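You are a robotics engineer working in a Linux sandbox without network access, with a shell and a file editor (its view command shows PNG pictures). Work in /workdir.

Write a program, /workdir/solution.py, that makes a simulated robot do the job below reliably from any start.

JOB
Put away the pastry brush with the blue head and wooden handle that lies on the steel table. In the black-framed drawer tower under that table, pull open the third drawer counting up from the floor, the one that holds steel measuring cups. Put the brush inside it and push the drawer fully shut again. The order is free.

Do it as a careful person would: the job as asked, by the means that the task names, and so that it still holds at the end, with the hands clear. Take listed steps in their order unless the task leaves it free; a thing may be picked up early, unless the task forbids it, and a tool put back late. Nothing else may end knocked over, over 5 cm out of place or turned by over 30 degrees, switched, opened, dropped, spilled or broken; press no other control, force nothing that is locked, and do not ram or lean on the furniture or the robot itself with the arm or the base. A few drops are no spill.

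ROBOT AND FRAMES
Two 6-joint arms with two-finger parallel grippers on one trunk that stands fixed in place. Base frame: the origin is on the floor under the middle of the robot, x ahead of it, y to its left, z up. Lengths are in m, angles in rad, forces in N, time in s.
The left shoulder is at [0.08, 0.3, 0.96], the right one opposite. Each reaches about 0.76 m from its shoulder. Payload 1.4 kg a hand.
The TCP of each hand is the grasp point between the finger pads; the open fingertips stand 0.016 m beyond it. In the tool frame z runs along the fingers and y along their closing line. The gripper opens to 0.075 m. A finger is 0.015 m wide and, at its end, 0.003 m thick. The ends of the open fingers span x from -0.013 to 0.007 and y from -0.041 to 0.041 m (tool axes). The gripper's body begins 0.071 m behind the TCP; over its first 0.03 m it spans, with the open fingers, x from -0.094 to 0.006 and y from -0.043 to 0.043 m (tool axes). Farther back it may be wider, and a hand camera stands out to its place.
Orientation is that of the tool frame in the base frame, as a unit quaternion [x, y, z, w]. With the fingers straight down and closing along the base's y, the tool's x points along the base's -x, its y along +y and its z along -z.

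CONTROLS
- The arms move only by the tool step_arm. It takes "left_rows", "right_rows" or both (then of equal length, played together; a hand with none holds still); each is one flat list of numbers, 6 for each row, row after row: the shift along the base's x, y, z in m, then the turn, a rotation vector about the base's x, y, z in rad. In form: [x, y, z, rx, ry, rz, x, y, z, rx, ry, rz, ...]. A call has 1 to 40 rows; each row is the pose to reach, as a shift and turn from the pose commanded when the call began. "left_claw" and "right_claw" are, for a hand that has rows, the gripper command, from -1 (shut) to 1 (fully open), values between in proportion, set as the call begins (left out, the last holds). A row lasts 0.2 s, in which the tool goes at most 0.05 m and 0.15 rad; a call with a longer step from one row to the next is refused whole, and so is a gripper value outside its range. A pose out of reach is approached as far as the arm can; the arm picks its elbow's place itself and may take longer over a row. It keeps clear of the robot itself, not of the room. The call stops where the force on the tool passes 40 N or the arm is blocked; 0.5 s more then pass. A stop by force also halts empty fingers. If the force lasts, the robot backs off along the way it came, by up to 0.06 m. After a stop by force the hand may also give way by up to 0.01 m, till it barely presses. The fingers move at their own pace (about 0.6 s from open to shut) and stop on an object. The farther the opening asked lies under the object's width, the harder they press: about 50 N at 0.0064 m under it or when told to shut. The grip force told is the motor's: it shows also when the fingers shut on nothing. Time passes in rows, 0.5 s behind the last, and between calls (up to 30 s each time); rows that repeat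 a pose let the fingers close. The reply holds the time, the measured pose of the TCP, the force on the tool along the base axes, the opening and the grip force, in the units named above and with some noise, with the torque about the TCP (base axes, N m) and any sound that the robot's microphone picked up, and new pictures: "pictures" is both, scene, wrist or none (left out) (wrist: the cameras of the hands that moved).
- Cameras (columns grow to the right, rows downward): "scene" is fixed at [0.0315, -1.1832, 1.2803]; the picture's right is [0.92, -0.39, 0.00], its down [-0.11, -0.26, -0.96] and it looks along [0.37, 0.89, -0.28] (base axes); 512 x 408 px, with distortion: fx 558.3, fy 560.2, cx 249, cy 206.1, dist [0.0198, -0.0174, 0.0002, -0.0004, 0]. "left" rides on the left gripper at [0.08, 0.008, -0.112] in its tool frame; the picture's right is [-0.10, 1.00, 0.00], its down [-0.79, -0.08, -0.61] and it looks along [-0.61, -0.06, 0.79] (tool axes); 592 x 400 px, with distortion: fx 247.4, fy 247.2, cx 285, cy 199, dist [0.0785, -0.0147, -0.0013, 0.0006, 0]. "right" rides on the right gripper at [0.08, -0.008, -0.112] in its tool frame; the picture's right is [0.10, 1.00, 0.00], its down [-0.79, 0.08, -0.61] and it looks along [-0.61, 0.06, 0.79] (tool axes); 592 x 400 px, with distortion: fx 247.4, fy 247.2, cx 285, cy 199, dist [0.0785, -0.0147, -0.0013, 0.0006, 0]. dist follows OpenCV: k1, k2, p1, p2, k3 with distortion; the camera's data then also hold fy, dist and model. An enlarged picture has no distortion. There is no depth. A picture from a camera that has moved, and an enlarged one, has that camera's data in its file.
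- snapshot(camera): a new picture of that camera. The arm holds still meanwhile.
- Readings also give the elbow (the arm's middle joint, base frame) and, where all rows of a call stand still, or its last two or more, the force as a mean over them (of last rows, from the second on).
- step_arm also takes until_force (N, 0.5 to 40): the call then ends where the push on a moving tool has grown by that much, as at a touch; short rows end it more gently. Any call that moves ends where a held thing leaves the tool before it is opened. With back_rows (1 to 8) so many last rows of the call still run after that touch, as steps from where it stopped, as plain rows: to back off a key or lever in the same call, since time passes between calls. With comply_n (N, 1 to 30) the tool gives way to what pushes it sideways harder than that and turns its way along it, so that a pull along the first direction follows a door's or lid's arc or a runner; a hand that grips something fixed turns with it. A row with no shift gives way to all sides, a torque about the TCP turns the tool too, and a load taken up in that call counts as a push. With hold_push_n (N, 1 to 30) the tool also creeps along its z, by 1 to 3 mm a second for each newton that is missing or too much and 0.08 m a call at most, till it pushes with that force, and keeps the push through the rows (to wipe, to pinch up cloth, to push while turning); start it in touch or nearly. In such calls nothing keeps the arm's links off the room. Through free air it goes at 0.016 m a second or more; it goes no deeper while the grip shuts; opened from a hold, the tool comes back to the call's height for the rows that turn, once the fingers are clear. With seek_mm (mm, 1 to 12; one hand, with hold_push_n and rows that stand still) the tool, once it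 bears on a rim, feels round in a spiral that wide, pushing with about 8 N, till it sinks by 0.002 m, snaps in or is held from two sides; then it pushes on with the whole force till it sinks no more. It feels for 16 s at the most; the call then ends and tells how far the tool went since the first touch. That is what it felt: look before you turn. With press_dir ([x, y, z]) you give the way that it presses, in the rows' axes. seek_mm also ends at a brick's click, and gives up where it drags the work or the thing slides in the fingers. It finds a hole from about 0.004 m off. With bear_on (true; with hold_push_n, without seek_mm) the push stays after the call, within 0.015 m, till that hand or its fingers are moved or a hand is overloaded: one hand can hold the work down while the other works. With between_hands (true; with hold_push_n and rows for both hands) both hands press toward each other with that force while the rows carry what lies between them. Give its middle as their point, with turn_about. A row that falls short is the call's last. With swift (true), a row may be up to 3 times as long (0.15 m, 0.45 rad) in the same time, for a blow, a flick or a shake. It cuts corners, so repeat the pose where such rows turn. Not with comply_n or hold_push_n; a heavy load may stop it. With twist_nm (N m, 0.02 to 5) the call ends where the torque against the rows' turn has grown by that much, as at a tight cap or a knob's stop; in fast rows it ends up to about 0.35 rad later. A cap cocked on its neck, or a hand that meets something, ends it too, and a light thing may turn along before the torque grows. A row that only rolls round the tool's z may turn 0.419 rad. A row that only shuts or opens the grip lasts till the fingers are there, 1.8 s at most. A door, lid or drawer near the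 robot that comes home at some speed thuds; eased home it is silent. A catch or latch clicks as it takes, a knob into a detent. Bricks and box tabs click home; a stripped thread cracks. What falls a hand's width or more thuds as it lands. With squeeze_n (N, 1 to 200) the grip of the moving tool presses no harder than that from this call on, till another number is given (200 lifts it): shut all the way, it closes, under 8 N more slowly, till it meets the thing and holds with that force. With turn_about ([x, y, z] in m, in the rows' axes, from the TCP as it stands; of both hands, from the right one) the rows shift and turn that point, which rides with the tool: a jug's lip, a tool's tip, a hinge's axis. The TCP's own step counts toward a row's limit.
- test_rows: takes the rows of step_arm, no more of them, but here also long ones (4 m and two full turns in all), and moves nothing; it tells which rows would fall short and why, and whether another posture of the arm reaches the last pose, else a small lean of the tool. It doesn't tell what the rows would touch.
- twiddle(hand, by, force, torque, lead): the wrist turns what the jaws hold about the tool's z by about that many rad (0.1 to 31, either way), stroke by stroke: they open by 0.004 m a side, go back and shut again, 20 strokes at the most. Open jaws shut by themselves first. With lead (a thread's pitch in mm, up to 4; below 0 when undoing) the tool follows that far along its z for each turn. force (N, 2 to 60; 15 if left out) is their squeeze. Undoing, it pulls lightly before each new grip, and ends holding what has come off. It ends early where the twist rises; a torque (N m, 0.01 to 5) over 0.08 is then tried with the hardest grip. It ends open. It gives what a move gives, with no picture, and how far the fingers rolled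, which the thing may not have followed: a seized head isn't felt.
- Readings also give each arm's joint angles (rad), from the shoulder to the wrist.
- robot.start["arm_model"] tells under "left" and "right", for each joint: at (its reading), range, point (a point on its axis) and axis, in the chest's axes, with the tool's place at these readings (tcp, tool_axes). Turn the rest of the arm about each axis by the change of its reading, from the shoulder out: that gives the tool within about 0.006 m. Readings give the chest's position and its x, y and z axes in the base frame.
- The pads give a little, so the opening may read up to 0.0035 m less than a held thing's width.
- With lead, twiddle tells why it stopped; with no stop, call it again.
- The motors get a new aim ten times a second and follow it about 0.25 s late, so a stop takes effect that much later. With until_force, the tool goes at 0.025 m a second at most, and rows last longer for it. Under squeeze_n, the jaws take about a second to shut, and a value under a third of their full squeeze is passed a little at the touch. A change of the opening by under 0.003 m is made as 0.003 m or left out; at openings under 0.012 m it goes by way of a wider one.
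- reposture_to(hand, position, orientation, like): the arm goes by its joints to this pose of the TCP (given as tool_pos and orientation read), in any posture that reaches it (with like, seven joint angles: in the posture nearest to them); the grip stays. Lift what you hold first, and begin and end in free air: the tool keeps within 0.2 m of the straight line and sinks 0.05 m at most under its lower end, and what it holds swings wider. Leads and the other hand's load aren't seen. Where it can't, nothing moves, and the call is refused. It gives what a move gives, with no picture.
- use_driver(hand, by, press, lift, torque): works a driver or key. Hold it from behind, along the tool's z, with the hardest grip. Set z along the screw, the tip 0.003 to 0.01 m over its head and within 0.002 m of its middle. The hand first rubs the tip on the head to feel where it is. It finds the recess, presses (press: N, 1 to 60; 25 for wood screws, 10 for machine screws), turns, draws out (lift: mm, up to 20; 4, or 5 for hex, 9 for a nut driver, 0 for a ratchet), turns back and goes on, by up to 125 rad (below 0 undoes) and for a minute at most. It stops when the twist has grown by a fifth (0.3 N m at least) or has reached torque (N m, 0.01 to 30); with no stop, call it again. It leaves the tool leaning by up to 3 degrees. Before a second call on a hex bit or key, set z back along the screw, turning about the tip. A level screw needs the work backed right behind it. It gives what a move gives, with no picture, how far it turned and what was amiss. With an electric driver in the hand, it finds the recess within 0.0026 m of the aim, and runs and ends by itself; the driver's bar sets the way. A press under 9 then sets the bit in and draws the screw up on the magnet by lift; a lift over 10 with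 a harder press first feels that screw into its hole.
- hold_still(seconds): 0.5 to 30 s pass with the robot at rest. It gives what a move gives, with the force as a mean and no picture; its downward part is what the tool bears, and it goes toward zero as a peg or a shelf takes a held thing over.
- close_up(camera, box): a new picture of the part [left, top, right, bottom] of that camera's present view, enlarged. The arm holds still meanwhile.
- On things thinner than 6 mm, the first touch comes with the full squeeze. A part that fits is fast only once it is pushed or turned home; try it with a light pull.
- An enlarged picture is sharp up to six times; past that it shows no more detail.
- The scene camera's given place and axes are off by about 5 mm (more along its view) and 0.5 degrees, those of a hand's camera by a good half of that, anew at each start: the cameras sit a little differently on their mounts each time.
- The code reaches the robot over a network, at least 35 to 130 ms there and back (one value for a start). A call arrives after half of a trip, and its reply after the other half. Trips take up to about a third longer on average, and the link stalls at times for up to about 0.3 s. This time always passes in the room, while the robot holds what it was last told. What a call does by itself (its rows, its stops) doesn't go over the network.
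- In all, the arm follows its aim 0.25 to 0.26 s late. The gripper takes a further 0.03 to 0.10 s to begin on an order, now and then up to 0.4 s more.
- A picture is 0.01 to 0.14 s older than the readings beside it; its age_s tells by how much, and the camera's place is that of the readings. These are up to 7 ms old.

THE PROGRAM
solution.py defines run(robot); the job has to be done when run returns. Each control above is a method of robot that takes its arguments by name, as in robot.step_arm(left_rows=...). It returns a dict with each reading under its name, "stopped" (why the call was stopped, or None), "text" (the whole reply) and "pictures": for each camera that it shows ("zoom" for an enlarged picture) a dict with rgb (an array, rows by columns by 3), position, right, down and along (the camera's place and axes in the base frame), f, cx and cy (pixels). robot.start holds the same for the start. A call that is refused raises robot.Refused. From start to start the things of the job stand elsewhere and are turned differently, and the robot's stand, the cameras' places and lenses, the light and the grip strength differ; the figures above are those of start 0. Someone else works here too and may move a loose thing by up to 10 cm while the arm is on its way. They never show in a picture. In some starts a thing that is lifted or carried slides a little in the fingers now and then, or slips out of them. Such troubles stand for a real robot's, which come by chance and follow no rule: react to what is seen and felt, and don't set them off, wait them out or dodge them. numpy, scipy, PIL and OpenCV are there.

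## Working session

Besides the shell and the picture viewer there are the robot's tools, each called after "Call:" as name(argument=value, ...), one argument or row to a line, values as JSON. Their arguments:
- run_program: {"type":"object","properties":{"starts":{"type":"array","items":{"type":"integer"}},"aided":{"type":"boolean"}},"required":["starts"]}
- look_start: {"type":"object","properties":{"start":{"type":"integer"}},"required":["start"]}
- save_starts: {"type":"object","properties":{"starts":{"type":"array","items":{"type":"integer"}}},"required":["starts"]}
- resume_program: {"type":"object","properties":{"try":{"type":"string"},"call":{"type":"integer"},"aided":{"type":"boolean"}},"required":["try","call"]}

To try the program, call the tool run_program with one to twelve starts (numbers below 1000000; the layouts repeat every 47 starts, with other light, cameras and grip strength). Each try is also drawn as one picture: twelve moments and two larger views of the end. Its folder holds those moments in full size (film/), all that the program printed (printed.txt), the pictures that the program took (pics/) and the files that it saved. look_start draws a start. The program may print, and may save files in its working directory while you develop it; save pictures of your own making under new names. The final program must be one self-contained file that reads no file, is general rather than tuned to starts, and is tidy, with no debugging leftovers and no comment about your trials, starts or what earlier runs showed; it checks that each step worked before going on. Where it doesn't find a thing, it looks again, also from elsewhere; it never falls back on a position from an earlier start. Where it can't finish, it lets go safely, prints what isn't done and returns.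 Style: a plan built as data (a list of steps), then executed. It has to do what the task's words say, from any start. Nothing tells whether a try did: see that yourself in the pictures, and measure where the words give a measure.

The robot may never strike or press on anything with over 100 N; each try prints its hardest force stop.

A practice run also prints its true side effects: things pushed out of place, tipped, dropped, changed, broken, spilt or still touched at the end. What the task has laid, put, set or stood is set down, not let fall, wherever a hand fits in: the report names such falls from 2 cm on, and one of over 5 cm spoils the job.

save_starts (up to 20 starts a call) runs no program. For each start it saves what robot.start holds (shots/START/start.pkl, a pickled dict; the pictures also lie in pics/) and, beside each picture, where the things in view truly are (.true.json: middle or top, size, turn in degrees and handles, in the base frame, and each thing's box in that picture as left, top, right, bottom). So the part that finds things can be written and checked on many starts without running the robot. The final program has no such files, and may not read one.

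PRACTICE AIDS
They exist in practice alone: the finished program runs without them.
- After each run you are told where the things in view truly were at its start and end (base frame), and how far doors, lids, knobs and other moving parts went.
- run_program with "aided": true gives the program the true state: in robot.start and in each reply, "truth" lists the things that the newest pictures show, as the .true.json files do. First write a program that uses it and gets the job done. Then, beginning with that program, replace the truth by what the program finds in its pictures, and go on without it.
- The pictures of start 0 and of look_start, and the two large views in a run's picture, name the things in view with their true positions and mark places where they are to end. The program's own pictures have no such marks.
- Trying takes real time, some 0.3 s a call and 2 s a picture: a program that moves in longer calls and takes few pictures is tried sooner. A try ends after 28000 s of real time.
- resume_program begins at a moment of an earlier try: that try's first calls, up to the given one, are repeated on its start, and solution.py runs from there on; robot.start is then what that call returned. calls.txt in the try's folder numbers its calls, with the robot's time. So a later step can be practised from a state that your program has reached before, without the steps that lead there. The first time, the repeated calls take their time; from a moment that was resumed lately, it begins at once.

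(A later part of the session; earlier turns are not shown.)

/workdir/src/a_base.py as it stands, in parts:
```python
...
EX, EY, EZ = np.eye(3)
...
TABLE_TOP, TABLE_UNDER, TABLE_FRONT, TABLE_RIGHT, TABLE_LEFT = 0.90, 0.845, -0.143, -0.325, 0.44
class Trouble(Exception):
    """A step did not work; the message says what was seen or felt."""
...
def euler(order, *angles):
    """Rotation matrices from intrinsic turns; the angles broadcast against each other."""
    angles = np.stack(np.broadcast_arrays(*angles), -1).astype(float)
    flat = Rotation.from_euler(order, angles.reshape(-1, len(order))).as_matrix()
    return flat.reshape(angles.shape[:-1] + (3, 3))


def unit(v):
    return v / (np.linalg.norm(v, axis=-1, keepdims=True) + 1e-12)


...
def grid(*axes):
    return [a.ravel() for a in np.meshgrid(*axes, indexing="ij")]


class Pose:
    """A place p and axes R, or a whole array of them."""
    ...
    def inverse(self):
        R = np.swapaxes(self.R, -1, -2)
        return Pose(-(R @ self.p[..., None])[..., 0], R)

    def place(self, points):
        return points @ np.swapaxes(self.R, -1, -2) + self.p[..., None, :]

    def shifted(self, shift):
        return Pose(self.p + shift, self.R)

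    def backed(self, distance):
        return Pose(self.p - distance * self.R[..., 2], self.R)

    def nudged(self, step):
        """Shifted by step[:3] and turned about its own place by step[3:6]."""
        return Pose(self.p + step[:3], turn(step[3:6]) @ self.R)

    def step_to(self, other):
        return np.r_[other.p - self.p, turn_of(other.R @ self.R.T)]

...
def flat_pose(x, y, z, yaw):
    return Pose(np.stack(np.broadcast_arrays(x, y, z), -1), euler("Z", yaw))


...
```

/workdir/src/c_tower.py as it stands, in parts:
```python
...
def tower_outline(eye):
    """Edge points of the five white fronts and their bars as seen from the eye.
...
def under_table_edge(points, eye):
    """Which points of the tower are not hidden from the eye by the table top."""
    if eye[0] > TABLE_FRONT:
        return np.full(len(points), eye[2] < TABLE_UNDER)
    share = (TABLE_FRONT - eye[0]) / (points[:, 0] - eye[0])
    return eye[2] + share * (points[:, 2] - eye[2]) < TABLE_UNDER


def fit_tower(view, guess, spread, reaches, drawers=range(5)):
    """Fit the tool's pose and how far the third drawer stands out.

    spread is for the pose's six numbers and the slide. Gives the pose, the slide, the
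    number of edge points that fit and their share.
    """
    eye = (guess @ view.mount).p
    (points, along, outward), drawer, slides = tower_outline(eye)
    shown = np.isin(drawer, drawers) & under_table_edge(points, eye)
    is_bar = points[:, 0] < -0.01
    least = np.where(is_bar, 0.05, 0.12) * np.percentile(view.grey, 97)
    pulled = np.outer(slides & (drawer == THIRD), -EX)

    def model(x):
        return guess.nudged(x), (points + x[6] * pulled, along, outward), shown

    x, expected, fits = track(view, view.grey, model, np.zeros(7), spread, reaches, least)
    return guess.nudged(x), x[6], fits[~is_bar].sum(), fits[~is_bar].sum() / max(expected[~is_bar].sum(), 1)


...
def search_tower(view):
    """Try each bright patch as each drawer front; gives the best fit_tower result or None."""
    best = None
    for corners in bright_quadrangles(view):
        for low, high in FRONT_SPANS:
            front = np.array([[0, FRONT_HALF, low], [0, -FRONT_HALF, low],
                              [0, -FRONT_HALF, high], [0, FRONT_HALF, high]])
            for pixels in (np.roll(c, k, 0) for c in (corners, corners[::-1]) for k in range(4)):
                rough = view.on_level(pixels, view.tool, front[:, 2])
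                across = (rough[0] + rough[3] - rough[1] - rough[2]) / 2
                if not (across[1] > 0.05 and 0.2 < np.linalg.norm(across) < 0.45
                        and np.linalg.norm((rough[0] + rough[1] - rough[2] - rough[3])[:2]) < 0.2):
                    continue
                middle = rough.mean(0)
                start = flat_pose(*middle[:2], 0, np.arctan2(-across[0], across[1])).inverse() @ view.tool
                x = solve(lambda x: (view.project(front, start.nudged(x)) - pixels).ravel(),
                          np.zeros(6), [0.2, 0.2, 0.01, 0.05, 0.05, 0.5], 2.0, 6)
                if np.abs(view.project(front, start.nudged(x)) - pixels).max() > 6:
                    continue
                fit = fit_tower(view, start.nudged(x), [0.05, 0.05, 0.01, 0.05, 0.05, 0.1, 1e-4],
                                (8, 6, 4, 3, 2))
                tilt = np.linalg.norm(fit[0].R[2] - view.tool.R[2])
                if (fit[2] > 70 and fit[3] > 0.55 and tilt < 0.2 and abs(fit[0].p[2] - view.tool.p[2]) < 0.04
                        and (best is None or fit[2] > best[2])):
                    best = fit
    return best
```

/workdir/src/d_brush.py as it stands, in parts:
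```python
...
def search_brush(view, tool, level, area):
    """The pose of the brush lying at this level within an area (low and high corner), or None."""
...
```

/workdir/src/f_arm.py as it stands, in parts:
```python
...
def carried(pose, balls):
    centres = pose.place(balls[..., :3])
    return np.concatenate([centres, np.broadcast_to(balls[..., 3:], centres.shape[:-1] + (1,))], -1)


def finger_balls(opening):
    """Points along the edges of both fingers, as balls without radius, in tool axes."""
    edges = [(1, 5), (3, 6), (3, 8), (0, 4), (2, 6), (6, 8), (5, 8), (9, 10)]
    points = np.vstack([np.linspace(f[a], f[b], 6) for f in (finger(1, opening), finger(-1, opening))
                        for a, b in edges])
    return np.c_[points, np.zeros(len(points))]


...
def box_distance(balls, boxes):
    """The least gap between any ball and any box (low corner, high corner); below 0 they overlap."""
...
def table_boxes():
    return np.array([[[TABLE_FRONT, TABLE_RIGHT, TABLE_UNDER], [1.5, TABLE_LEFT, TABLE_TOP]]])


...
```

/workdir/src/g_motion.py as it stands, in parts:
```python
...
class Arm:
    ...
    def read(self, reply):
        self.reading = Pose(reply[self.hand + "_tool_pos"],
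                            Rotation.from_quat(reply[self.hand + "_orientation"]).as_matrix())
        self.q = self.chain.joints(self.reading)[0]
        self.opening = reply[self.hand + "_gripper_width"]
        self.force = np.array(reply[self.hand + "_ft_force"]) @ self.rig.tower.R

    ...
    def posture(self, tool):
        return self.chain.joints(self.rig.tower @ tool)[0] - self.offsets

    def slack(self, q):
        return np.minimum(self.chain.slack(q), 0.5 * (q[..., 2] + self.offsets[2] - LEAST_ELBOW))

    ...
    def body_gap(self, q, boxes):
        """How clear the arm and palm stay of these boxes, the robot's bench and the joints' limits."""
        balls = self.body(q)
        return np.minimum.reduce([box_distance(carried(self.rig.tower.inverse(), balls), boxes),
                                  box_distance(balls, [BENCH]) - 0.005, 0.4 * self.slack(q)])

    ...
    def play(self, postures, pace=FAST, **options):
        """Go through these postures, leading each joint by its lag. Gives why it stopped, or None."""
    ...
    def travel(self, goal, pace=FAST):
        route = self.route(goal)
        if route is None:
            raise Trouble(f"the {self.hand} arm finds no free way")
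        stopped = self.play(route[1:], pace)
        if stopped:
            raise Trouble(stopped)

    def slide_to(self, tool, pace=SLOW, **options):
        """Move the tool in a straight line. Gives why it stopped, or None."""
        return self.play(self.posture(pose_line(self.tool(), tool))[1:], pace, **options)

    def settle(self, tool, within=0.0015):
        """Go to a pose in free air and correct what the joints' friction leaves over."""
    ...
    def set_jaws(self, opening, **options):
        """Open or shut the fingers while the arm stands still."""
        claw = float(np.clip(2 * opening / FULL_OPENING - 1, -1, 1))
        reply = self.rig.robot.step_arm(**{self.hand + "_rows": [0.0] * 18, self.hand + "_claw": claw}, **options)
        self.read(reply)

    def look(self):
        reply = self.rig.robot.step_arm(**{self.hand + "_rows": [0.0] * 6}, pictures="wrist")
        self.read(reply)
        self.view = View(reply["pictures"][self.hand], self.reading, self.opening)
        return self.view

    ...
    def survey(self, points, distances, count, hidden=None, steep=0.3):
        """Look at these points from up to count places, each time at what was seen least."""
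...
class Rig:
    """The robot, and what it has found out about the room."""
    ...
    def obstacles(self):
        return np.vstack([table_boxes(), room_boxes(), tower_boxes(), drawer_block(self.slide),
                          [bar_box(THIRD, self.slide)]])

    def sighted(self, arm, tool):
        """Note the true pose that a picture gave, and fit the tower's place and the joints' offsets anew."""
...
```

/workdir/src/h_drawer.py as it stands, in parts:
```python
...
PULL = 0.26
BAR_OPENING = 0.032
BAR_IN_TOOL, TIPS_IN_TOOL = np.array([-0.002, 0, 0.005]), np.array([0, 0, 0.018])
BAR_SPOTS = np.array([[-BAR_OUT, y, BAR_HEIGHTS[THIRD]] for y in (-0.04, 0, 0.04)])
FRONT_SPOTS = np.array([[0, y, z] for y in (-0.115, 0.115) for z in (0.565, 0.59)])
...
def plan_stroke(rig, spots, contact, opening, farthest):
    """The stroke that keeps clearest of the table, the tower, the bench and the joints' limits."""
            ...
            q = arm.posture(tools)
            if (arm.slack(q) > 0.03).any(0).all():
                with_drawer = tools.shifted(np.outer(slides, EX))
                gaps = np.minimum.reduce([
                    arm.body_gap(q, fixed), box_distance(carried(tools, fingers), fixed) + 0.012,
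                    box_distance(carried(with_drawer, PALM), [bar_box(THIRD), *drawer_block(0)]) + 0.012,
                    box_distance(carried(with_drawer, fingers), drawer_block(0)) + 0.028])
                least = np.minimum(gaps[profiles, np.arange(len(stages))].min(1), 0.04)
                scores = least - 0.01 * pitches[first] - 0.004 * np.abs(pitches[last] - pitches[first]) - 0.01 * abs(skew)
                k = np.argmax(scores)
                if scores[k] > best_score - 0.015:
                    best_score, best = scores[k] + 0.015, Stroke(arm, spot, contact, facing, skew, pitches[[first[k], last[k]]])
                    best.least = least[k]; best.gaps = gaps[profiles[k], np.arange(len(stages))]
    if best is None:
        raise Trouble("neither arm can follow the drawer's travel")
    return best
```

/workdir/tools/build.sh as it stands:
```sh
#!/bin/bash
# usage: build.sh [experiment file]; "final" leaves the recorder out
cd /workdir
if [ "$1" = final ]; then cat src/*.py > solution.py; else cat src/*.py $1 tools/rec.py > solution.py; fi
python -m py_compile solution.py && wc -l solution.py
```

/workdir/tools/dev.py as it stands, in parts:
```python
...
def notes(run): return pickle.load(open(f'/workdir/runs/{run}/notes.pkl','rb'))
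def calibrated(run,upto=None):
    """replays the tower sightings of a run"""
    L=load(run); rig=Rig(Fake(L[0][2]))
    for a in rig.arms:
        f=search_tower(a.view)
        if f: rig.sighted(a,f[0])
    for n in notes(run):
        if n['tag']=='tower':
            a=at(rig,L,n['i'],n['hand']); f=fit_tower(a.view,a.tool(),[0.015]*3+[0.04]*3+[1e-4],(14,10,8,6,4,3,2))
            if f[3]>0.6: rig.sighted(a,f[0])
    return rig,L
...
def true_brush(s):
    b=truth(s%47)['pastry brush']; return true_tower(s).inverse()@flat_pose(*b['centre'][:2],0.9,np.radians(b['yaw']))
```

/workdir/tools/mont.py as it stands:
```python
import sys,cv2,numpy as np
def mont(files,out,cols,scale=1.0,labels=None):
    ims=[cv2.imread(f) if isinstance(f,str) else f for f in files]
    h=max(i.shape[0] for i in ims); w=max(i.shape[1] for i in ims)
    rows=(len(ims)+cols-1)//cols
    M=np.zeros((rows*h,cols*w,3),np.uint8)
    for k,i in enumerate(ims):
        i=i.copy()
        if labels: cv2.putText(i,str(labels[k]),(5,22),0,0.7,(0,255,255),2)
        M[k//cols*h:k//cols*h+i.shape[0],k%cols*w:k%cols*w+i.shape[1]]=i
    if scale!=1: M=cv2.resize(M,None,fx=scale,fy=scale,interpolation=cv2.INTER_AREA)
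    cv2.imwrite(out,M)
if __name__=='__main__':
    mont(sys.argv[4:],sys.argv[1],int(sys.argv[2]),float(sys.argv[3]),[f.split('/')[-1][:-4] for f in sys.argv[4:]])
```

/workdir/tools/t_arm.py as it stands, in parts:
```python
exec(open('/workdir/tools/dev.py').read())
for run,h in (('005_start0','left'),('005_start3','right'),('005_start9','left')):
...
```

```bash
cd /workdir; python - <<'E'
h=open('src/h_drawer.py').read()
h=h.replace("\n                    best.least = least[k]; best.gaps = gaps[profiles[k], np.arange(len(stages))]","")
h=h.replace("for y in (-0.04, 0, 0.04)])","for y in (-0.05, -0.03, 0, 0.03, 0.05)])")
h=h.replace("- 0.01 * abs(skew)\n","- 0.01 * abs(skew) - 0.02 * abs(spot[1])\n")
h+='''

def sight_tower(arm, slide_doubt=1e-4):
    """Look at the tower from where the hand is. Gives its apparent pose and the drawer's slide, or None."""
    view, rig = arm.look(), arm.rig
    for scale in (1, 2):
        tool, slide, count, share = fit_tower(view, arm.tool(), rig.slide, np.r_[[0.01 * scale] * 3, [0.04] * 3, slide_doubt],
                                              [20, 14] * (scale - 1) + [14, 10, 8, 6, 4, 3, 2])
        print('  sight', arm.hand, count, round(share, 2), round(slide, 4), arm.tool().step_to(tool) * np.repeat([1000, 57.3], 3))
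        if count > 45 and share > 0.6:
            rig.sighted(arm, tool)
            return arm.tool() @ tool.inverse(), slide
    return None


def open_drawer(rig):
    stroke = plan_stroke(rig, BAR_SPOTS, BAR_IN_TOOL, BAR_OPENING, PULL)
    arm, grip = stroke.arm, stroke.tool(rig.slide)
    print('pull', arm.hand, stroke.spot, stroke.facing, np.degrees(stroke.skew), np.degrees(stroke.pitches))
    arm.set_jaws(BAR_OPENING)
    arm.travel(arm.posture(grip.backed(0.06)))
    seen = sight_tower(arm)
    if seen is None:
        raise Trouble("the drawer's bar is not to be seen from close by")
    tower = seen[0]
    arm.settle(tower @ grip.backed(0.025))
    print(' near', arm.tool().step_to(tower @ grip.backed(0.025)) * 1000, arm.force)
    stopped = arm.slide_to(tower @ grip, until_force=15)
    print(' at', arm.tool().step_to(tower @ grip) * 1000, arm.force, stopped)
    arm.look()
    arm.set_jaws(0)
    print(' gripped', arm.opening, arm.tool().step_to(tower @ grip) * 1000, arm.force)
    if not 0.006 < arm.opening < 0.014:
        raise Trouble("missed the bar")
    before = stroke.slide()
    stopped = arm.play(arm.posture(tower @ stroke.tool(np.linspace(rig.slide, PULL, 27)))[1:], 0.014)
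    rig.slide += stroke.slide() - before
    print(' pulled', rig.slide, arm.opening, arm.force, stopped)
    arm.set_jaws(0.024)
    stopped = arm.slide_to(arm.tool().backed(0.035), 0.01)
    print(' backed', arm.force, stopped)
    arm.travel(arm.home)


def shut_drawer(rig):
    stroke = plan_stroke(rig, FRONT_SPOTS, TIPS_IN_TOOL, 0, rig.slide)
    arm = stroke.arm
    print('push', arm.hand, stroke.spot, stroke.facing, np.degrees(stroke.skew), np.degrees(stroke.pitches))
    arm.set_jaws(0.002)
    arm.travel(arm.posture(stroke.tool(rig.slide).backed(0.03).shifted(-0.012 * EX)))
    stopped = arm.play(arm.posture(stroke.tool(np.linspace(rig.slide + 0.005, 0.025, 25))), 0.012)
    rig.slide = stroke.slide()
    print(' pushed', rig.slide, arm.force, stopped)
    tower, slide = sight_tower(arm, 0.01)
    stopped = arm.slide_to(tower @ stroke.tool(-0.008), 0.004, until_force=15)
    print(' home', stroke.slide(), arm.force, stopped)
    rig.slide = 0
    arm.slide_to(stroke.tool(0).backed(0.06), 0.012)
    sight_tower(arm, 0.005)
    arm.travel(arm.home)
'''
open('src/h_drawer.py','w').write(h)
c=open('src/c_tower.py').read()
c=c.replace("def fit_tower(view, guess, spread, reaches, drawers=range(5)):","def fit_tower(view, guess, slide, spread, reaches):")
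c=c.replace("    shown = np.isin(drawer, drawers) & under_table_edge(points, eye)\n","    shown = under_table_edge(points, eye)\n")
c=c.replace("(points + x[6] * pulled, along, outward)","(points + (slide + x[6]) * pulled, along, outward)").replace("return guess.nudged(x), x[6],","return guess.nudged(x), slide + x[6],")
c=c.replace("fit_tower(view, start.nudged(x), [","fit_tower(view, start.nudged(x), 0, [")
open('src/c_tower.py','w').write(c)
d=open('tools/dev.py').read().replace("fit_tower(a.view,a.tool(),[","fit_tower(a.view,a.tool(),0,[");open('tools/dev.py','w').write(d)
E
cat > exp8.py <<'E'

def table_points():
    x, y = grid(np.linspace(-0.12, 0.24, 8), np.linspace(-0.31, 0.04, 8))
    return np.c_[x, y, 0 * x + TABLE_TOP]
def note(robot, rig, arm, tag, **k):
    robot.notes.append(dict(i=len(robot.log) - 1, tag=tag, hand=arm.hand, tool=(arm.tool().p, arm.tool().R), tower=(rig.tower.p, rig.tower.R), off=arm.offsets.copy(), slide=rig.slide, **k))
AREA = np.array([[-0.2, -0.5], [0.45, 0.3]])
def low(p, e): return unit(e - p)[:, 2] < 0.35
def truthb(robot):
    b = [t for o in robot.log for t in o[2].get('truth', []) if t['name'] == 'pastry brush' and t['centre'][2] > 0.8][-1]; return b['centre'], b['yaw'], b['tilt']
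TIPS = np.stack(grid([-0.008, 0.007], [-0.003, 0.003], [0.016]), 1)
def tip_tools(point, axes):
    c = Pose(np.zeros(3), axes).place(TIPS); w = np.exp(-(c[..., 2] - c[..., 2].min(-1, keepdims=True)) / 0.0015); w /= w.sum(-1, keepdims=True)
    m = (c * w[..., None]).sum(-2); m[..., 2] = c[..., 2].min(-1)
    return Pose(point - m, axes)
def best_tip(arm, point):
    heading = arm.posture(Pose(point, euler("Y", np.pi)))[0] - arm.rig.tower.yaw
    yaw, pitch, roll = grid(heading + np.radians([-10, -5, 0, 5, 10]), np.radians(np.arange(20, 76, 2.5)), np.radians(np.arange(-90, 91, 15)))
    t = tip_tools(point, euler("ZYZ", yaw, np.pi / 2 + pitch, roll)); q = arm.posture(t)
    g = np.minimum(arm.body_gap(q, arm.rig.obstacles()), 0.4 * arm.slack(arm.posture(t.shifted(0.035 * EZ))) + 0.005)
    f = finger_balls(0); g = np.minimum(g, box_distance(carried(t, f[f[:, 2] < -0.03]), table_boxes()))
    k = np.argmax(np.minimum(g, 0.03) + 0.004 * pitch - 0.002 * np.abs(roll)); return t[k], g[k], np.degrees([yaw[k], pitch[k], roll[k]])
def run(robot):
    rig = Rig(robot); L, R = rig.arms
    for a in rig.arms:
        f = search_tower(a.view)
        if f: rig.sighted(a, f[0])
    pts = tower_outline(np.array([-0.3, 0, 0.8]))[0][0]; pts = pts[pts[:, 2] > 0.28][::4]
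    for v in R.survey(pts, [0.28, 0.34, 0.4], 2, lambda p, e: ~under_table_edge(p, e)):
        f = fit_tower(v, R.tool(), 0, [0.015] * 3 + [0.04] * 3 + [1e-4], (14, 10, 8, 6, 4, 3, 2))
        if f[3] > 0.6: rig.sighted(R, f[0])
        note(robot, rig, R, 'tower')
    R.travel(R.home)
    open_drawer(rig)
    R.set_jaws(0.075)
    x, y = grid(np.linspace(0.02, 0.2, 5), np.linspace(-0.13, 0.13, 6))
    for v in R.survey(np.c_[x - rig.slide, y, 0 * x + 0.54], [0.26, 0.32, 0.38], 1, steep=0.6): note(robot, rig, R, 'drawer')
    for v in R.survey(table_points(), [0.35, 0.42, 0.5], 3, low, 0.6):
        note(robot, rig, R, 'far'); B = search_brush(v, R.tool(), TABLE_TOP, AREA)
        if B is not None: break
    print('brush', (rig.tower @ B).p, np.degrees((rig.tower @ B).yaw), truthb(robot))
    B = flat_pose(*B.p[:2], TABLE_TOP, B.yaw)
    opts = [(a, x, *best_tip(a, (B @ Pose([x, 0, 0.0105])).p)) for a in rig.arms for x in (-0.085, -0.05, 0, 0.03, 0.055, 0.085)]
    for o in opts: print(o[0].hand, o[1], round(o[3], 3), o[4])
    a, x, t, g, ang = max(opts, key=lambda o: min(o[3], 0.02) - 0.02 * abs(o[1] + 0.085) + 0.003 * (o[0] is R))
    print('chosen', a.hand, x)
    if a is L: R.travel(R.home)
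    a.set_jaws(0.002)
    a.travel(a.posture(t.shifted(0.04 * EZ)))
    v = a.look(); note(robot, rig, a, 'hover'); B2 = search_brush(v, a.tool(), TABLE_TOP, AREA)
    print('close', B.step_to(B2) * np.repeat([1000, 57.3], 3), truthb(robot))
    t = tip_tools((B2 @ Pose([x, 0, 0.0105])).p, t.R)
    a.settle(t.shifted(0.015 * EZ)); a.look(); note(robot, rig, a, 'hover')
    q0 = a.q
    for dz in (0.008, 0.002, -0.003, -0.008, -0.013):
        s = a.slide_to(t.shifted(dz * EZ)); print(dz, (a.tool().p - t.p) * 1000, a.force, a.aim - a.q, s)
    a.look(); note(robot, rig, a, 'press')
    home = (rig.tower.inverse() @ Pose(a.chain.base)).p; d = unit((home - t.p) * [1, 1, 0]); dist = min(0.12, (t.p[0] + 0.09) / -d[0])
    for k in (0.5, 1):
        s = a.slide_to(t.shifted(-0.01 * EZ + k * dist * d), 0.008); print('drag', k * dist, (a.tool().p - t.p) * 1000, a.force, s)
        a.look(); print(truthb(robot)); note(robot, rig, a, 'press')
    a.slide_to(a.tool().shifted(0.06 * EZ), 0.012); a.look(); note(robot, rig, a, 'hover')
    a.travel(a.home)
    shut_drawer(rig)
E
tools/build.sh exp8.py
```

```text
958 solution.py
```

Call:
run_program(
  starts=[51,56,50],
  aided=true,
)

```text
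start 51: the program ran to its end; ended at 131 s after 50 calls; force stops 0; side effects: none; picture: runs/010_start51/film.png
truly, at the start (base frame, m): third tower drawer middle [0.85, 0.036, 0.541], slid to 0.0 (shut 0.0, open 0.27); pastry brush middle [0.696, -0.192, 0.906], turned -46.0 degrees; small tray middle [0.804, 0.385, 0.912], turned -93.0 degrees
truly, at the end (base frame, m): third tower drawer middle [0.85, 0.036, 0.541], slid to -0.0 (shut 0.0, open 0.27); pastry brush middle [0.666, -0.196, 0.906], turned -25.0 degrees; small tray middle [0.804, 0.385, 0.912], turned -93.0 degrees
truly, parts that move: third tower drawer slides from 0 (shut) to 270 (open) mm: 0 at the start, 0 to 248.7 on the way, -0 at the end; fourth tower drawer slides from 0 (shut) to 270 (open) mm: 0 at the start, 0 to 0 on the way, 0 at the end; top tower drawer slides from 0 (shut) to 270 (open) mm: 0 at the start, 0 to 0 on the way, 0 at the end; second tower drawer slides from 0 (shut) to 270 (open) mm: 0 at the start, 0 to 0 on the way, 0 at the end
0.57 0.0 [  9.3484 -46.8722   2.7662   1.2924  -1.3285   0.9823]
  sight left 123 0.79 0.0001 [-8.122  -4.7925 14.7655 -2.386  -3.3337 -0.4708]
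 near [0.0003 0.3306 0.5041 4.9332 6.0856 4.4855] [-3.8997  0.8013  4.2   ]
 at [-0.0358  0.5568  0.8456 -1.898  -4.0307  0.0098] [-2.0999  0.4007  1.8   ] None
 gripped 0.0098 [-1.4232  0.5731 -1.2668 -1.0694  5.6067  4.7055] [-4.0998  0.7014  3.5   ]
 pulled 0.25480415029581105 0.0098 [ 2.9999 -0.201  -7.6   ] None
 backed [ 1.9    -0.0006 -4.8   ] None
brush [ 0.7055 -0.2011  0.9052] -46.1628941475583 ([0.696, -0.192, 0.906], -46.0, 0)
left -0.085 0.026 [-29.725  22.5   -30.   ]
left -0.05 0.009 [-25.2129  22.5    -90.    ]
left 0 -0.025 [-45.8416  75.       0.    ]
left 0.03 -0.025 [-46.1852  75.       0.    ]
left 0.055 -0.025 [-46.4543  75.       0.    ]
left 0.085 -0.025 [-46.7586  75.       0.    ]
right -0.085 0.033 [ 4.8627 50.      0.    ]
right -0.05 0.033 [ 2.2537 45.      0.    ]
right 0 0.03 [-1.2287 42.5    30.    ]
right 0.03 0.034 [-3.1833 40.     45.    ]
right 0.055 0.031 [-4.7374 37.5    60.    ]
right 0.085 0.031 [ -1.5156  37.5    -90.    ]
chosen right -0.085
close [ 9.1031  8.0796 -3.8355 -1.1577 -0.7142 -1.0703] ([0.696, -0.192, 0.906], -46.0, 0)
0.008 [ 1.5343 -0.0682  5.394 ] [-4.5002 -0.6985 -0.4   ] [-0.0001  0.0024  0.0272 -0.0125  0.0051  0.0003] None
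0.002 [1.4651 1.7612 5.1023] [-2.3003 -0.9992 -0.7   ] [ 0.0011  0.0083 -0.006   0.0197  0.0077  0.0041] None
-0.003 [3.9766 0.2168 1.4246] [3.7005 1.5987 1.9   ] [-0.0034  0.0159  0.0026  0.0392  0.0033 -0.001 ] None
-0.008 [3.9717 1.3201 0.444 ] [4.0005 1.4986 2.6   ] [-0.0015  0.0093  0.0311  0.0183 -0.0053 -0.0017] None
-0.013 [ 6.681   2.787  -3.8631] [7.101  2.7976 2.7   ] [-0.0011 -0.0002  0.0296  0.0272  0.0036  0.0031] None
drag 0.02927005537441493 [-20.818   -4.8685  -4.5817] [-0.8002 -0.6997  1.    ] None
([0.68, -0.194, 0.906], -35.0, 0)
drag 0.05854011074882986 [-48.6165 -14.808   -3.246 ] [10.9014  3.9963  1.1   ] None
([0.667, -0.196, 0.906], -26.0, 0)
push left [0.    0.115 0.59 ] 1 0.0 [25. 50.]
 pushed 0.029484587341090173 [-5.1997  0.9018  5.3   ] None
  sight left 47 0.7 0.0323 [-6.1937  8.1026  1.2412  0.4369 -1.0584 -1.015 ]
 home 0.00046821707406780044 [-1.8046  0.4832  2.7   ] stopped in row 13 (left hand): the force on the tool changed by as much as was asked; the commanded pose now lies on the row's line, as far along as the tool got
  sight left 71 0.93 0.0018 [-2.5652  4.1087 -2.6074  0.4889 -1.4053  1.9421]

start 56: the program ran to its end; ended at 136 s after 51 calls; force stops 0; side effects: none; picture: runs/010_start56/film.png
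truly, at the start (base frame, m): third tower drawer middle [0.85, 0.036, 0.541], slid to 0.0 (shut 0.0, open 0.27); pastry brush middle [0.65, -0.108, 0.906], turned -125.0 degrees; small tray middle [0.734, 0.385, 0.912], turned -93.0 degrees; mug middle [0.794, 0.326, 0.948], turned -90.0 degrees
truly, at the end (base frame, m): third tower drawer middle [0.85, 0.036, 0.541], slid to -0.0 (shut 0.0, open 0.27); pastry brush middle [0.61, -0.141, 0.906], turned -105.0 degrees; small tray middle [0.734, 0.385, 0.912], turned -93.0 degrees; mug middle [0.794, 0.326, 0.948], turned -90.0 degrees
truly, parts that move: third tower drawer slides from 0 (shut) to 270 (open) mm: 0 at the start, 0 to 248.7 on the way, -0 at the end; fourth tower drawer slides from 0 (shut) to 270 (open) mm: 0 at the start, 0 to 0 on the way, 0 at the end; top tower drawer slides from 0 (shut) to 270 (open) mm: 0 at the start, 0 to 0 on the way, 0 at the end; second tower drawer slides from 0 (shut) to 270 (open) mm: 0 at the start, 0 to 0 on the way, 0 at the end
85]
 near [ 1.0764 -0.0822  1.2085 -1.7123 -0.8185 -0.0567] [-1.5065  0.889  -1.6   ]
 at [ 0.9328  0.0837 -4.0923 -0.9593  7.7058 -6.8342] [ 0.4058 -0.7971 -1.1   ] stopped in row 11 (left hand): the force on the tool changed by as much as was asked; the commanded pose now lies on the row's line, as far along as the tool got
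 gripped 0.0096 [ 2.2358  0.2999 -1.7022  3.33    0.173  -0.4652] [ 2.4174 -2.3825  0.6   ]
 pulled 0.25253607465290484 0.0096 [ 2.6079 -1.081  -6.    ] None
 backed [ 0.9022 -0.2934 -3.5   ] None
brush [ 0.6615 -0.1063  0.8906] -124.87800762009725 ([0.65, -0.108, 0.906], -125.0, 0)
left -0.085 0.026 [-30.6121  32.5     90.    ]
left -0.05 0.026 [-33.1958  32.5     90.    ]
left 0 0.028 [-41.9301  35.      90.    ]
left 0.03 0.028 [-44.1837  35.      90.    ]
left 0.055 0.028 [-31.063  25.    -30.   ]
left 0.085 0.031 [-28.3136  20.       0.    ]
right -0.085 0.031 [11.8236 35.     60.    ]
right -0.05 0.034 [10.2376 40.     45.    ]
right 0 0.031 [ 7.7413 45.      0.    ]
right 0.03 0.031 [ 6.0986 50.      0.    ]
right 0.055 0.058 [ 4.6384 52.5     0.    ]
right 0.085 0.052 [ 2.768 57.5    0.   ]
chosen right -0.085
close [-2.6443 -2.0447 -1.6043  0.6085  1.1291 -0.2633] ([0.65, -0.108, 0.906], -125.0, 0)
0.008 [ 0.1469 -0.0067 10.0022] [7.2838 2.2531 0.9   ] [ 0.0016 -0.0116  0.0157 -0.0149  0.0007 -0.0122] None
0.002 [-0.3443  0.3924  2.3892] [ 1.3919  1.1102 -0.4   ] [ 0.0014 -0.0059  0.0093 -0.01    0.002  -0.0114] None
-0.003 [ 1.8097 -1.474  -1.2723] [-0.4    -0.0029  0.8   ] [ 0.0004  0.0163 -0.0049  0.0113 -0.0054 -0.0121] None
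-0.008 [ 1.2225  0.7117 -2.1766] [0.0964 0.5007 2.4   ] [ 0.0034  0.0231 -0.0026  0.019  -0.008  -0.0112] None
-0.013 [ 2.6702 -0.2609 -3.1224] [-4.7868 -1.8349  2.3   ] [ 0.0036  0.034   0.0072  0.005  -0.0066 -0.0082] None
drag 0.06 [-50.251  -20.6012   0.4473] [ 8.9677  4.4655 -0.1   ] None
([0.62, -0.134, 0.906], -111.0, 0)
drag 0.12 [-110.0368  -47.9331   -6.3953] [ 4.6868  1.8342 -0.2   ] None
([0.61, -0.141, 0.906], -105.0, 0)
push left [0.    0.115 0.59 ] 1 0.0 [20. 50.]
 pushed 0.02900774029316115 [-4.1072  0.9701  5.2   ] None
  sight left 57 0.84 0.0256 [-1.2989 -6.8429  0.8528  0.5421 -0.4087  0.7654]
 home 0.005745674956371419 [-0.5955 -0.3088 -0.3   ] stopped in row 11 (left hand): the force on the tool changed by as much as was asked; the commanded pose now lies on the row's line, as far along as the tool got
  sight left 63 0.88 0.0019 [-2.1251  1.0979 -0.7623  0.4073 -0.4317  0.3191]

start 50: the program ran to its end; ended at 168 s after 51 calls; force stops 0; side effects: none; picture: runs/010_start50/film.png
truly, at the start (base frame, m): third tower drawer middle [0.8, -0.114, 0.541], slid to 0.0 (shut 0.0, open 0.27); pastry brush middle [0.761, -0.156, 0.906], turned 149.0 degrees; small tray middle [0.829, 0.235, 0.912], turned -93.0 degrees
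truly, at the end (base frame, m): third tower drawer middle [0.8, -0.114, 0.541], slid to -0.0 (shut 0.0, open 0.27); pastry brush middle [0.753, -0.159, 0.906], turned 148.0 degrees; small tray middle [0.829, 0.235, 0.912], turned -93.0 degrees
truly, parts that move: third tower drawer slides from 0 (shut) to 270 (open) mm: 0 at the start, 0 to 249.7 on the way, -0 at the end; fourth tower drawer slides from 0 (shut) to 270 (open) mm: 0 at the start, 0 to 0 on the way, 0 at the end; top tower drawer slides from 0 (shut) to 270 (open) mm: 0 at the start, 0 to 0 on the way, 0 at the end; second tower drawer slides from 0 (shut) to 270 (open) mm: 0 at the start, 0 to 0 on the way, 0 at the end
pull right [-0.024  0.     0.59 ] 1 0.0 [25. 65.]
  sight right 115 0.8 0.0001 [-0.5602 -3.6997 -1.0729 -0.2691  0.2051  0.2652]
 near [ 1.1745  0.0128  0.25    0.0055 -2.0811  2.8694] [ 0.8014  0.088  -2.2   ]
 at [ 0.2409 -0.345  -2.3098 -2.0253  2.9242 -1.6673] [-4.716  -1.0292  6.4   ] None
 gripped 0.0097 [ 0.5316 -0.7522 -0.0119  1.0924 -0.2502 -1.3972] [-3.5116 -0.7473  4.5   ]
 pulled 0.2526260004325961 0.0097 [ 2.0073  0.4699 -7.1   ] None
 backed [ 1.0149  0.9849 -3.3   ] None
brush [ 0.7759 -0.1459  0.8934] 146.93777494219674 ([0.761, -0.156, 0.906], 149.0, 0)
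left -0.085 -0.024 [-41.3438  75.       0.    ]
left -0.05 -0.024 [-41.2514  75.       0.    ]
left 0 -0.024 [-41.1067  75.       0.    ]
left 0.03 -0.024 [-41.0117  75.       0.    ]
left 0.055 -0.024 [-40.9272  75.       0.    ]
left 0.085 -0.004 [-20.8189  20.     -60.    ]
right -0.085 -0.025 [-3.8389 75.      0.    ]
right -0.05 0.008 [-2.235 20.    75.   ]
right 0 0.026 [ 0.2418 32.5    90.    ]
right 0.03 0.031 [ 1.8409 37.5    90.    ]
right 0.055 0.034 [ 3.2423 37.5    60.    ]
right 0.085 0.033 [ 5.0108 40.     45.    ]
chosen right 0
close [-12.528  -12.8674  -3.6084  -0.0064   0.0269   2.6831] ([0.761, -0.156, 0.906], 149.0, 0)
0.008 [-0.159   0.7803  9.6447] [-4.1086 -0.5383  0.    ] [-0.0014 -0.001  -0.0053  0.0053 -0.0076  0.0012] None
0.002 [ 0.7179 -0.5204  4.4469] [2.0073 0.4699 2.2   ] [-0.0032  0.0139 -0.0012 -0.0002 -0.0078  0.0033] None
-0.003 [1.1272 0.2759 2.9453] [-9.4185 -1.1586  1.3   ] [-0.0007  0.0181  0.014  -0.0092 -0.007  -0.0031] None
-0.008 [3.4595 1.0612 2.8309] [4.6055 0.3308 2.5   ] [-0.0011  0.0274  0.0085  0.0236 -0.0039 -0.0064] None
-0.013 [ 4.4538 -0.0429  1.6271] [3.5206 1.3472 4.1   ] [-0.0016  0.0403  0.0046  0.0588 -0.0009 -0.0091] None
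drag 0.06 [-57.4358 -10.7954  -5.6203] [ 9.3275  1.76   -1.7   ] None
([0.753, -0.159, 0.906], 148.0, 0)
drag 0.12 [-114.925   -20.6386   -6.1765] [5.5294 1.9171 0.7   ] None
([0.753, -0.159, 0.906], 148.0, 0)
push right [ 0.    -0.115  0.59 ] 1 0.0 [20. 65.]
 pushed 0.03293137841761971 [-4.095   0.3616  4.6   ] None
  sight right 132 0.81 0.0255 [-1.9158  0.5297  0.0074  0.125  -0.0563 -0.3687]
 home 0.010511317186410487 [ 0.1    -0.0017 -3.9   ] stopped in row 10 (right hand): the force on the tool changed by as much as was asked; the commanded pose now lies on the row's line, as far along as the tool got
  sight right 139 0.8 0.0018 [ 0.243  -1.3929 -1.1675  0.0484  0.1767 -0.3654]
```

```bash
cd /workdir; ls; ls src tools runs; wc -l src/*.py; cat src/a_base.py src/b_view.py
```

```text
__pycache__
exp1.py
exp2.py
exp3.py
exp4.py
exp5.py
exp6.py
exp7.py
exp8.py
pics
runs
shots
solution.py
src
start0
tools
view
runs:
003_start0
004_start0
005_start0
005_start3
005_start9
006_start5
007_start5
008_start36
008_start8
009_start47
009_start50
009_start54
009_start56
010_start50
010_start51
010_start56

src:
a_base.py
b_view.py
c_tower.py
d_brush.py
f_arm.py
g_motion.py
h_drawer.py

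tools:
aik.py
ba.py
ba2.py
ba3.py
build.sh
cam.py
dev.py
kin.py
mont.py
pics.py
pullplan.py
rec.py
show.py
t_arm.py
t_brush.py
t_err.py
t_hand.py
t_list.py
t_place.py
t_rect.py
t_stroke.py
t_tower.py
tab.py
xlib.py
  115 src/a_base.py
  109 src/b_view.py
   95 src/c_tower.py
   81 src/d_brush.py
  138 src/f_arm.py
  220 src/g_motion.py
  117 src/h_drawer.py
  875 total
"""Put the pastry brush into the third drawer of the tower and shut the drawer.

The arms' readings are off by up to a centimetre and several degrees, so every close move
is aimed from a hand picture: a model of the tower, the brush or the open drawer is fitted
to the picture, which tells where the hand truly is relative to that thing.

Places are given in the tower's frame: origin on the floor under the middle of its front,
x into the tower, y to its left, z up.
"""
import cv2
import numpy as np
from scipy.ndimage import map_coordinates
from scipy.spatial.transform import Rotation

EX, EY, EZ = np.eye(3)
SIDE = {"left": 1, "right": -1}

# The furniture's measures (m).
FRONT_HALF, FRAME_HALF, FRAME_PROUD = 0.153, 0.1575, 0.004
FRONT_SPANS = [(0.049, 0.266), (0.2925, 0.488), (0.5145, 0.620), (0.6465, 0.7155), (0.7413, 0.810)]
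BAR_HEIGHTS = [0.235, 0.458, 0.590, 0.685, 0.780]
BAR_OUT, BAR_RADIUS, BAR_HALF = 0.024, 0.005, 0.075
THIRD = 2
TRAVEL = 0.27
DRAWER_FLOOR, DRAWER_RIM, DRAWER_WALL = 0.518, 0.615, 0.006
TABLE_TOP, TABLE_UNDER, TABLE_FRONT, TABLE_RIGHT, TABLE_LEFT = 0.90, 0.845, -0.143, -0.325, 0.44


class Trouble(Exception):
    """A step did not work; the message says what was seen or felt."""


# ---------------------------------------------------------------- geometry

def turn(vector):
    return Rotation.from_rotvec(vector).as_matrix()


def turn_of(matrix):
    return Rotation.from_matrix(matrix).as_rotvec()


def euler(order, *angles):
    """Rotation matrices from intrinsic turns; the angles broadcast against each other."""
    angles = np.stack(np.broadcast_arrays(*angles), -1).astype(float)
    flat = Rotation.from_euler(order, angles.reshape(-1, len(order))).as_matrix()
    return flat.reshape(angles.shape[:-1] + (3, 3))


def unit(v):
    return v / (np.linalg.norm(v, axis=-1, keepdims=True) + 1e-12)


def wrap(angle):
    return (angle + np.pi) % (2 * np.pi) - np.pi


def grid(*axes):
    return [a.ravel() for a in np.meshgrid(*axes, indexing="ij")]


class Pose:
    """A place p and axes R, or a whole array of them."""

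    def __init__(self, p, R=np.eye(3)):
        p, R = np.asarray(p, float), np.asarray(R, float)
        shape = np.broadcast_shapes(p.shape[:-1], R.shape[:-2])
        self.p, self.R = np.broadcast_to(p, shape + (3,)), np.broadcast_to(R, shape + (3, 3))

    def __matmul__(self, other):
        return Pose(self.p + (self.R @ other.p[..., None])[..., 0], self.R @ other.R)

    def __getitem__(self, index):
        return Pose(self.p[index], self.R[index])

    def inverse(self):
        R = np.swapaxes(self.R, -1, -2)
        return Pose(-(R @ self.p[..., None])[..., 0], R)

    def place(self, points):
        return points @ np.swapaxes(self.R, -1, -2) + self.p[..., None, :]

    def shifted(self, shift):
        return Pose(self.p + shift, self.R)

    def backed(self, distance):
        return Pose(self.p - distance * self.R[..., 2], self.R)

    def nudged(self, step):
        """Shifted by step[:3] and turned about its own place by step[3:6]."""
        return Pose(self.p + step[:3], turn(step[3:6]) @ self.R)

    def step_to(self, other):
        return np.r_[other.p - self.p, turn_of(other.R @ self.R.T)]

    @property
    def yaw(self):
        return np.arctan2(self.R[..., 1, 0], self.R[..., 0, 0])


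def flat_pose(x, y, z, yaw):
    return Pose(np.stack(np.broadcast_arrays(x, y, z), -1), euler("Z", yaw))


def solve(misfit, x, spread, soft, rounds=3):
    """Robust least squares; spread is how far each unknown is expected to lie from zero."""
    x, spread = np.array(x, float), np.asarray(spread, float)
    for _ in range(rounds):
        r = misfit(x)
        J = np.stack([(misfit(x + 1e-5 * e) - r) / 1e-5 for e in np.eye(len(x))], 1)
        weight = 1 / (soft ** 2 + r ** 2)
        normal = J.T @ (J * weight[:, None]) + np.diag(spread ** -2.0)
        x -= np.linalg.solve(normal, J.T @ (weight * r) + x / spread ** 2)
    return x


# ---------------------------------------------------------------- pictures

FINGER = np.array([  # tool x, distance from the pad, tool z
    [0.007, 0, 0.016], [0.007, 0.003, 0.016], [-0.008, 0, 0.016], [-0.008, 0.003, 0.016],
    [0.004, 0, -0.058], [0.004, 0.026, -0.056], [-0.062, 0, -0.040], [-0.094, 0, -0.058],
    [-0.094, 0.026, -0.058], [0.004, 0.026, -0.071], [-0.094, 0.026, -0.071]])
RAIL = np.stack(grid([-0.094, 0.006], [-0.043, 0.043], [-0.066, -0.095]), 1)


def finger(side, opening):
    return (FINGER + [0, opening / 2, 0]) * [1, side, 1]


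class View:
    """A picture, its lens, and where its camera sits on the hand."""

    def __init__(self, picture, tool, opening, mount_shift=np.zeros(3)):
        self.rgb = np.asarray(picture["rgb"])
        self.focal = np.array([picture["f"], picture.get("fy", picture["f"])])
        self.centre = np.array([picture["cx"], picture["cy"]])
        self.dist = np.array(picture.get("dist", np.zeros(5)), float)
        axes = np.c_[picture["right"], picture["down"], picture["along"]]
        camera = Pose(picture["position"], Rotation.from_matrix(axes).as_matrix())
        self.tool, self.opening = tool, opening
        self.mount = (tool.inverse() @ camera).shifted(mount_shift)
        smooth = cv2.GaussianBlur(self.rgb.astype(np.float32), (0, 0), 0.7)
        self.grey, self.warmth = smooth.mean(2), smooth[..., 0] - smooth[..., 2]
        self.tint = cv2.GaussianBlur(self.warmth / (self.grey + 20), (0, 0), 1.0)
        self.tint -= np.median(self.tint)
        self.free = self._beside_gripper()

    def _beside_gripper(self):
        covered = np.zeros(self.grey.shape, np.uint8)
        fingers = [finger(s, self.opening) for s in (1, -1)]
        for part in fingers + [np.vstack([RAIL] + [f[-2:] for f in fingers])]:
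            hull = cv2.convexHull(self.project(part, Pose(np.zeros(3))).astype(np.int32))
            cv2.fillConvexPoly(covered, hull, 1)
        return cv2.dilate(covered, cv2.getStructuringElement(cv2.MORPH_ELLIPSE, (15, 15))) == 0

    def project(self, points, tool):
        camera = tool @ self.mount
        q = (points - camera.p) @ camera.R
        depth = np.maximum(q[..., 2], 1e-3)
        x, y = q[..., 0] / depth, q[..., 1] / depth
        r2 = np.minimum(x * x + y * y, 3.0)
        k1, k2, p1, p2, k3 = self.dist
        gain = 1 + r2 * (k1 + r2 * (k2 + r2 * k3))
        bent = np.stack([x * gain + 2 * p1 * x * y + p2 * (r2 + 2 * x * x),
                         y * gain + p1 * (r2 + 2 * y * y) + 2 * p2 * x * y], -1)
        return bent * self.focal + self.centre

    def on_level(self, pixels, tool, height):
        """Where the rays through these pixels meet a level plane (nan if they never do)."""
        camera = tool @ self.mount
        lens = np.array([[self.focal[0], 0, self.centre[0]], [0, self.focal[1], self.centre[1]], [0, 0, 1]])
        plain = cv2.undistortPoints(np.asarray(pixels, float).reshape(-1, 1, 2), lens, self.dist)[:, 0]
        rays = np.c_[plain, np.ones(len(plain))] @ camera.R.T
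        length = (height - camera.p[2]) / rays[:, 2]
        return camera.p + rays * np.where(length > 0, length, np.nan)[:, None]

    def shows(self, pixels):
        """Which pixels lie in the picture and beside the gripper."""
        rows, columns = self.free.shape
        u, v = pixels[..., 0], pixels[..., 1]
        inside = (u > 2) & (u < columns - 3) & (v > 2) & (v < rows - 3)
        return inside & self.free[np.clip(v, 0, rows - 1).astype(int), np.clip(u, 0, columns - 1).astype(int)]

    def edges(self, image, outline, tool, reach):
        """Look across each outline point for the steepest fall of image, going outward.

        An outline is (points, directions along it, directions outward). Gives the pixels
        found, the outward normals in the picture and the height of each fall.
        """
        points, along, outward = outline
        at = self.project(points, tool)
        tangent = unit(self.project(points + 1e-4 * along, tool) - at)
        normal = np.c_[-tangent[:, 1], tangent[:, 0]]
        normal *= np.sign(np.sum(normal * (self.project(points + 1e-4 * outward, tool) - at), 1))[:, None]
        steps = np.arange(-reach - 1, reach + 1.01, 0.25)
        probes = at[:, None] + steps[:, None] * normal[:, None]
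        values = map_coordinates(image, [probes[..., 1], probes[..., 0]], order=1, mode="nearest")
        fall = values[:, :-8] - values[:, 8:]
        best = np.argmax(fall * (1 - 0.3 * (steps[4:-4] / reach) ** 2), 1)
        height = fall[np.arange(len(at)), best] * (best > 0) * (best < fall.shape[1] - 1)
        return at + steps[best + 4][:, None] * normal, normal, height


def track(view, image, model, x, spread, reaches, least):
    """Fit unknowns x so that an outline lies on the picture's edges.

    model(x) gives (tool pose, outline, which points should show). Gives the fitted x and,
    for each point, whether it should show and whether it lies on an edge.
    """
    for reach in reaches:
        tool, outline, open_to_view = model(x)
        found, normal, height = view.edges(image, outline, tool, reach)
        expected = open_to_view & view.shows(view.project(outline[0], tool))
        used = expected & (height > least) & view.shows(found)

        def misfit(y):
            moved_tool, moved, _ = model(y)
            return np.sum((view.project(moved[0][used], moved_tool) - found[used]) * normal[used], 1)

        x = solve(misfit, x, spread, max(0.8, reach / 3), 2)
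    fits = used.copy()
    fits[used] = np.abs(misfit(x)) < 1.5
    return x, expected, fits
```

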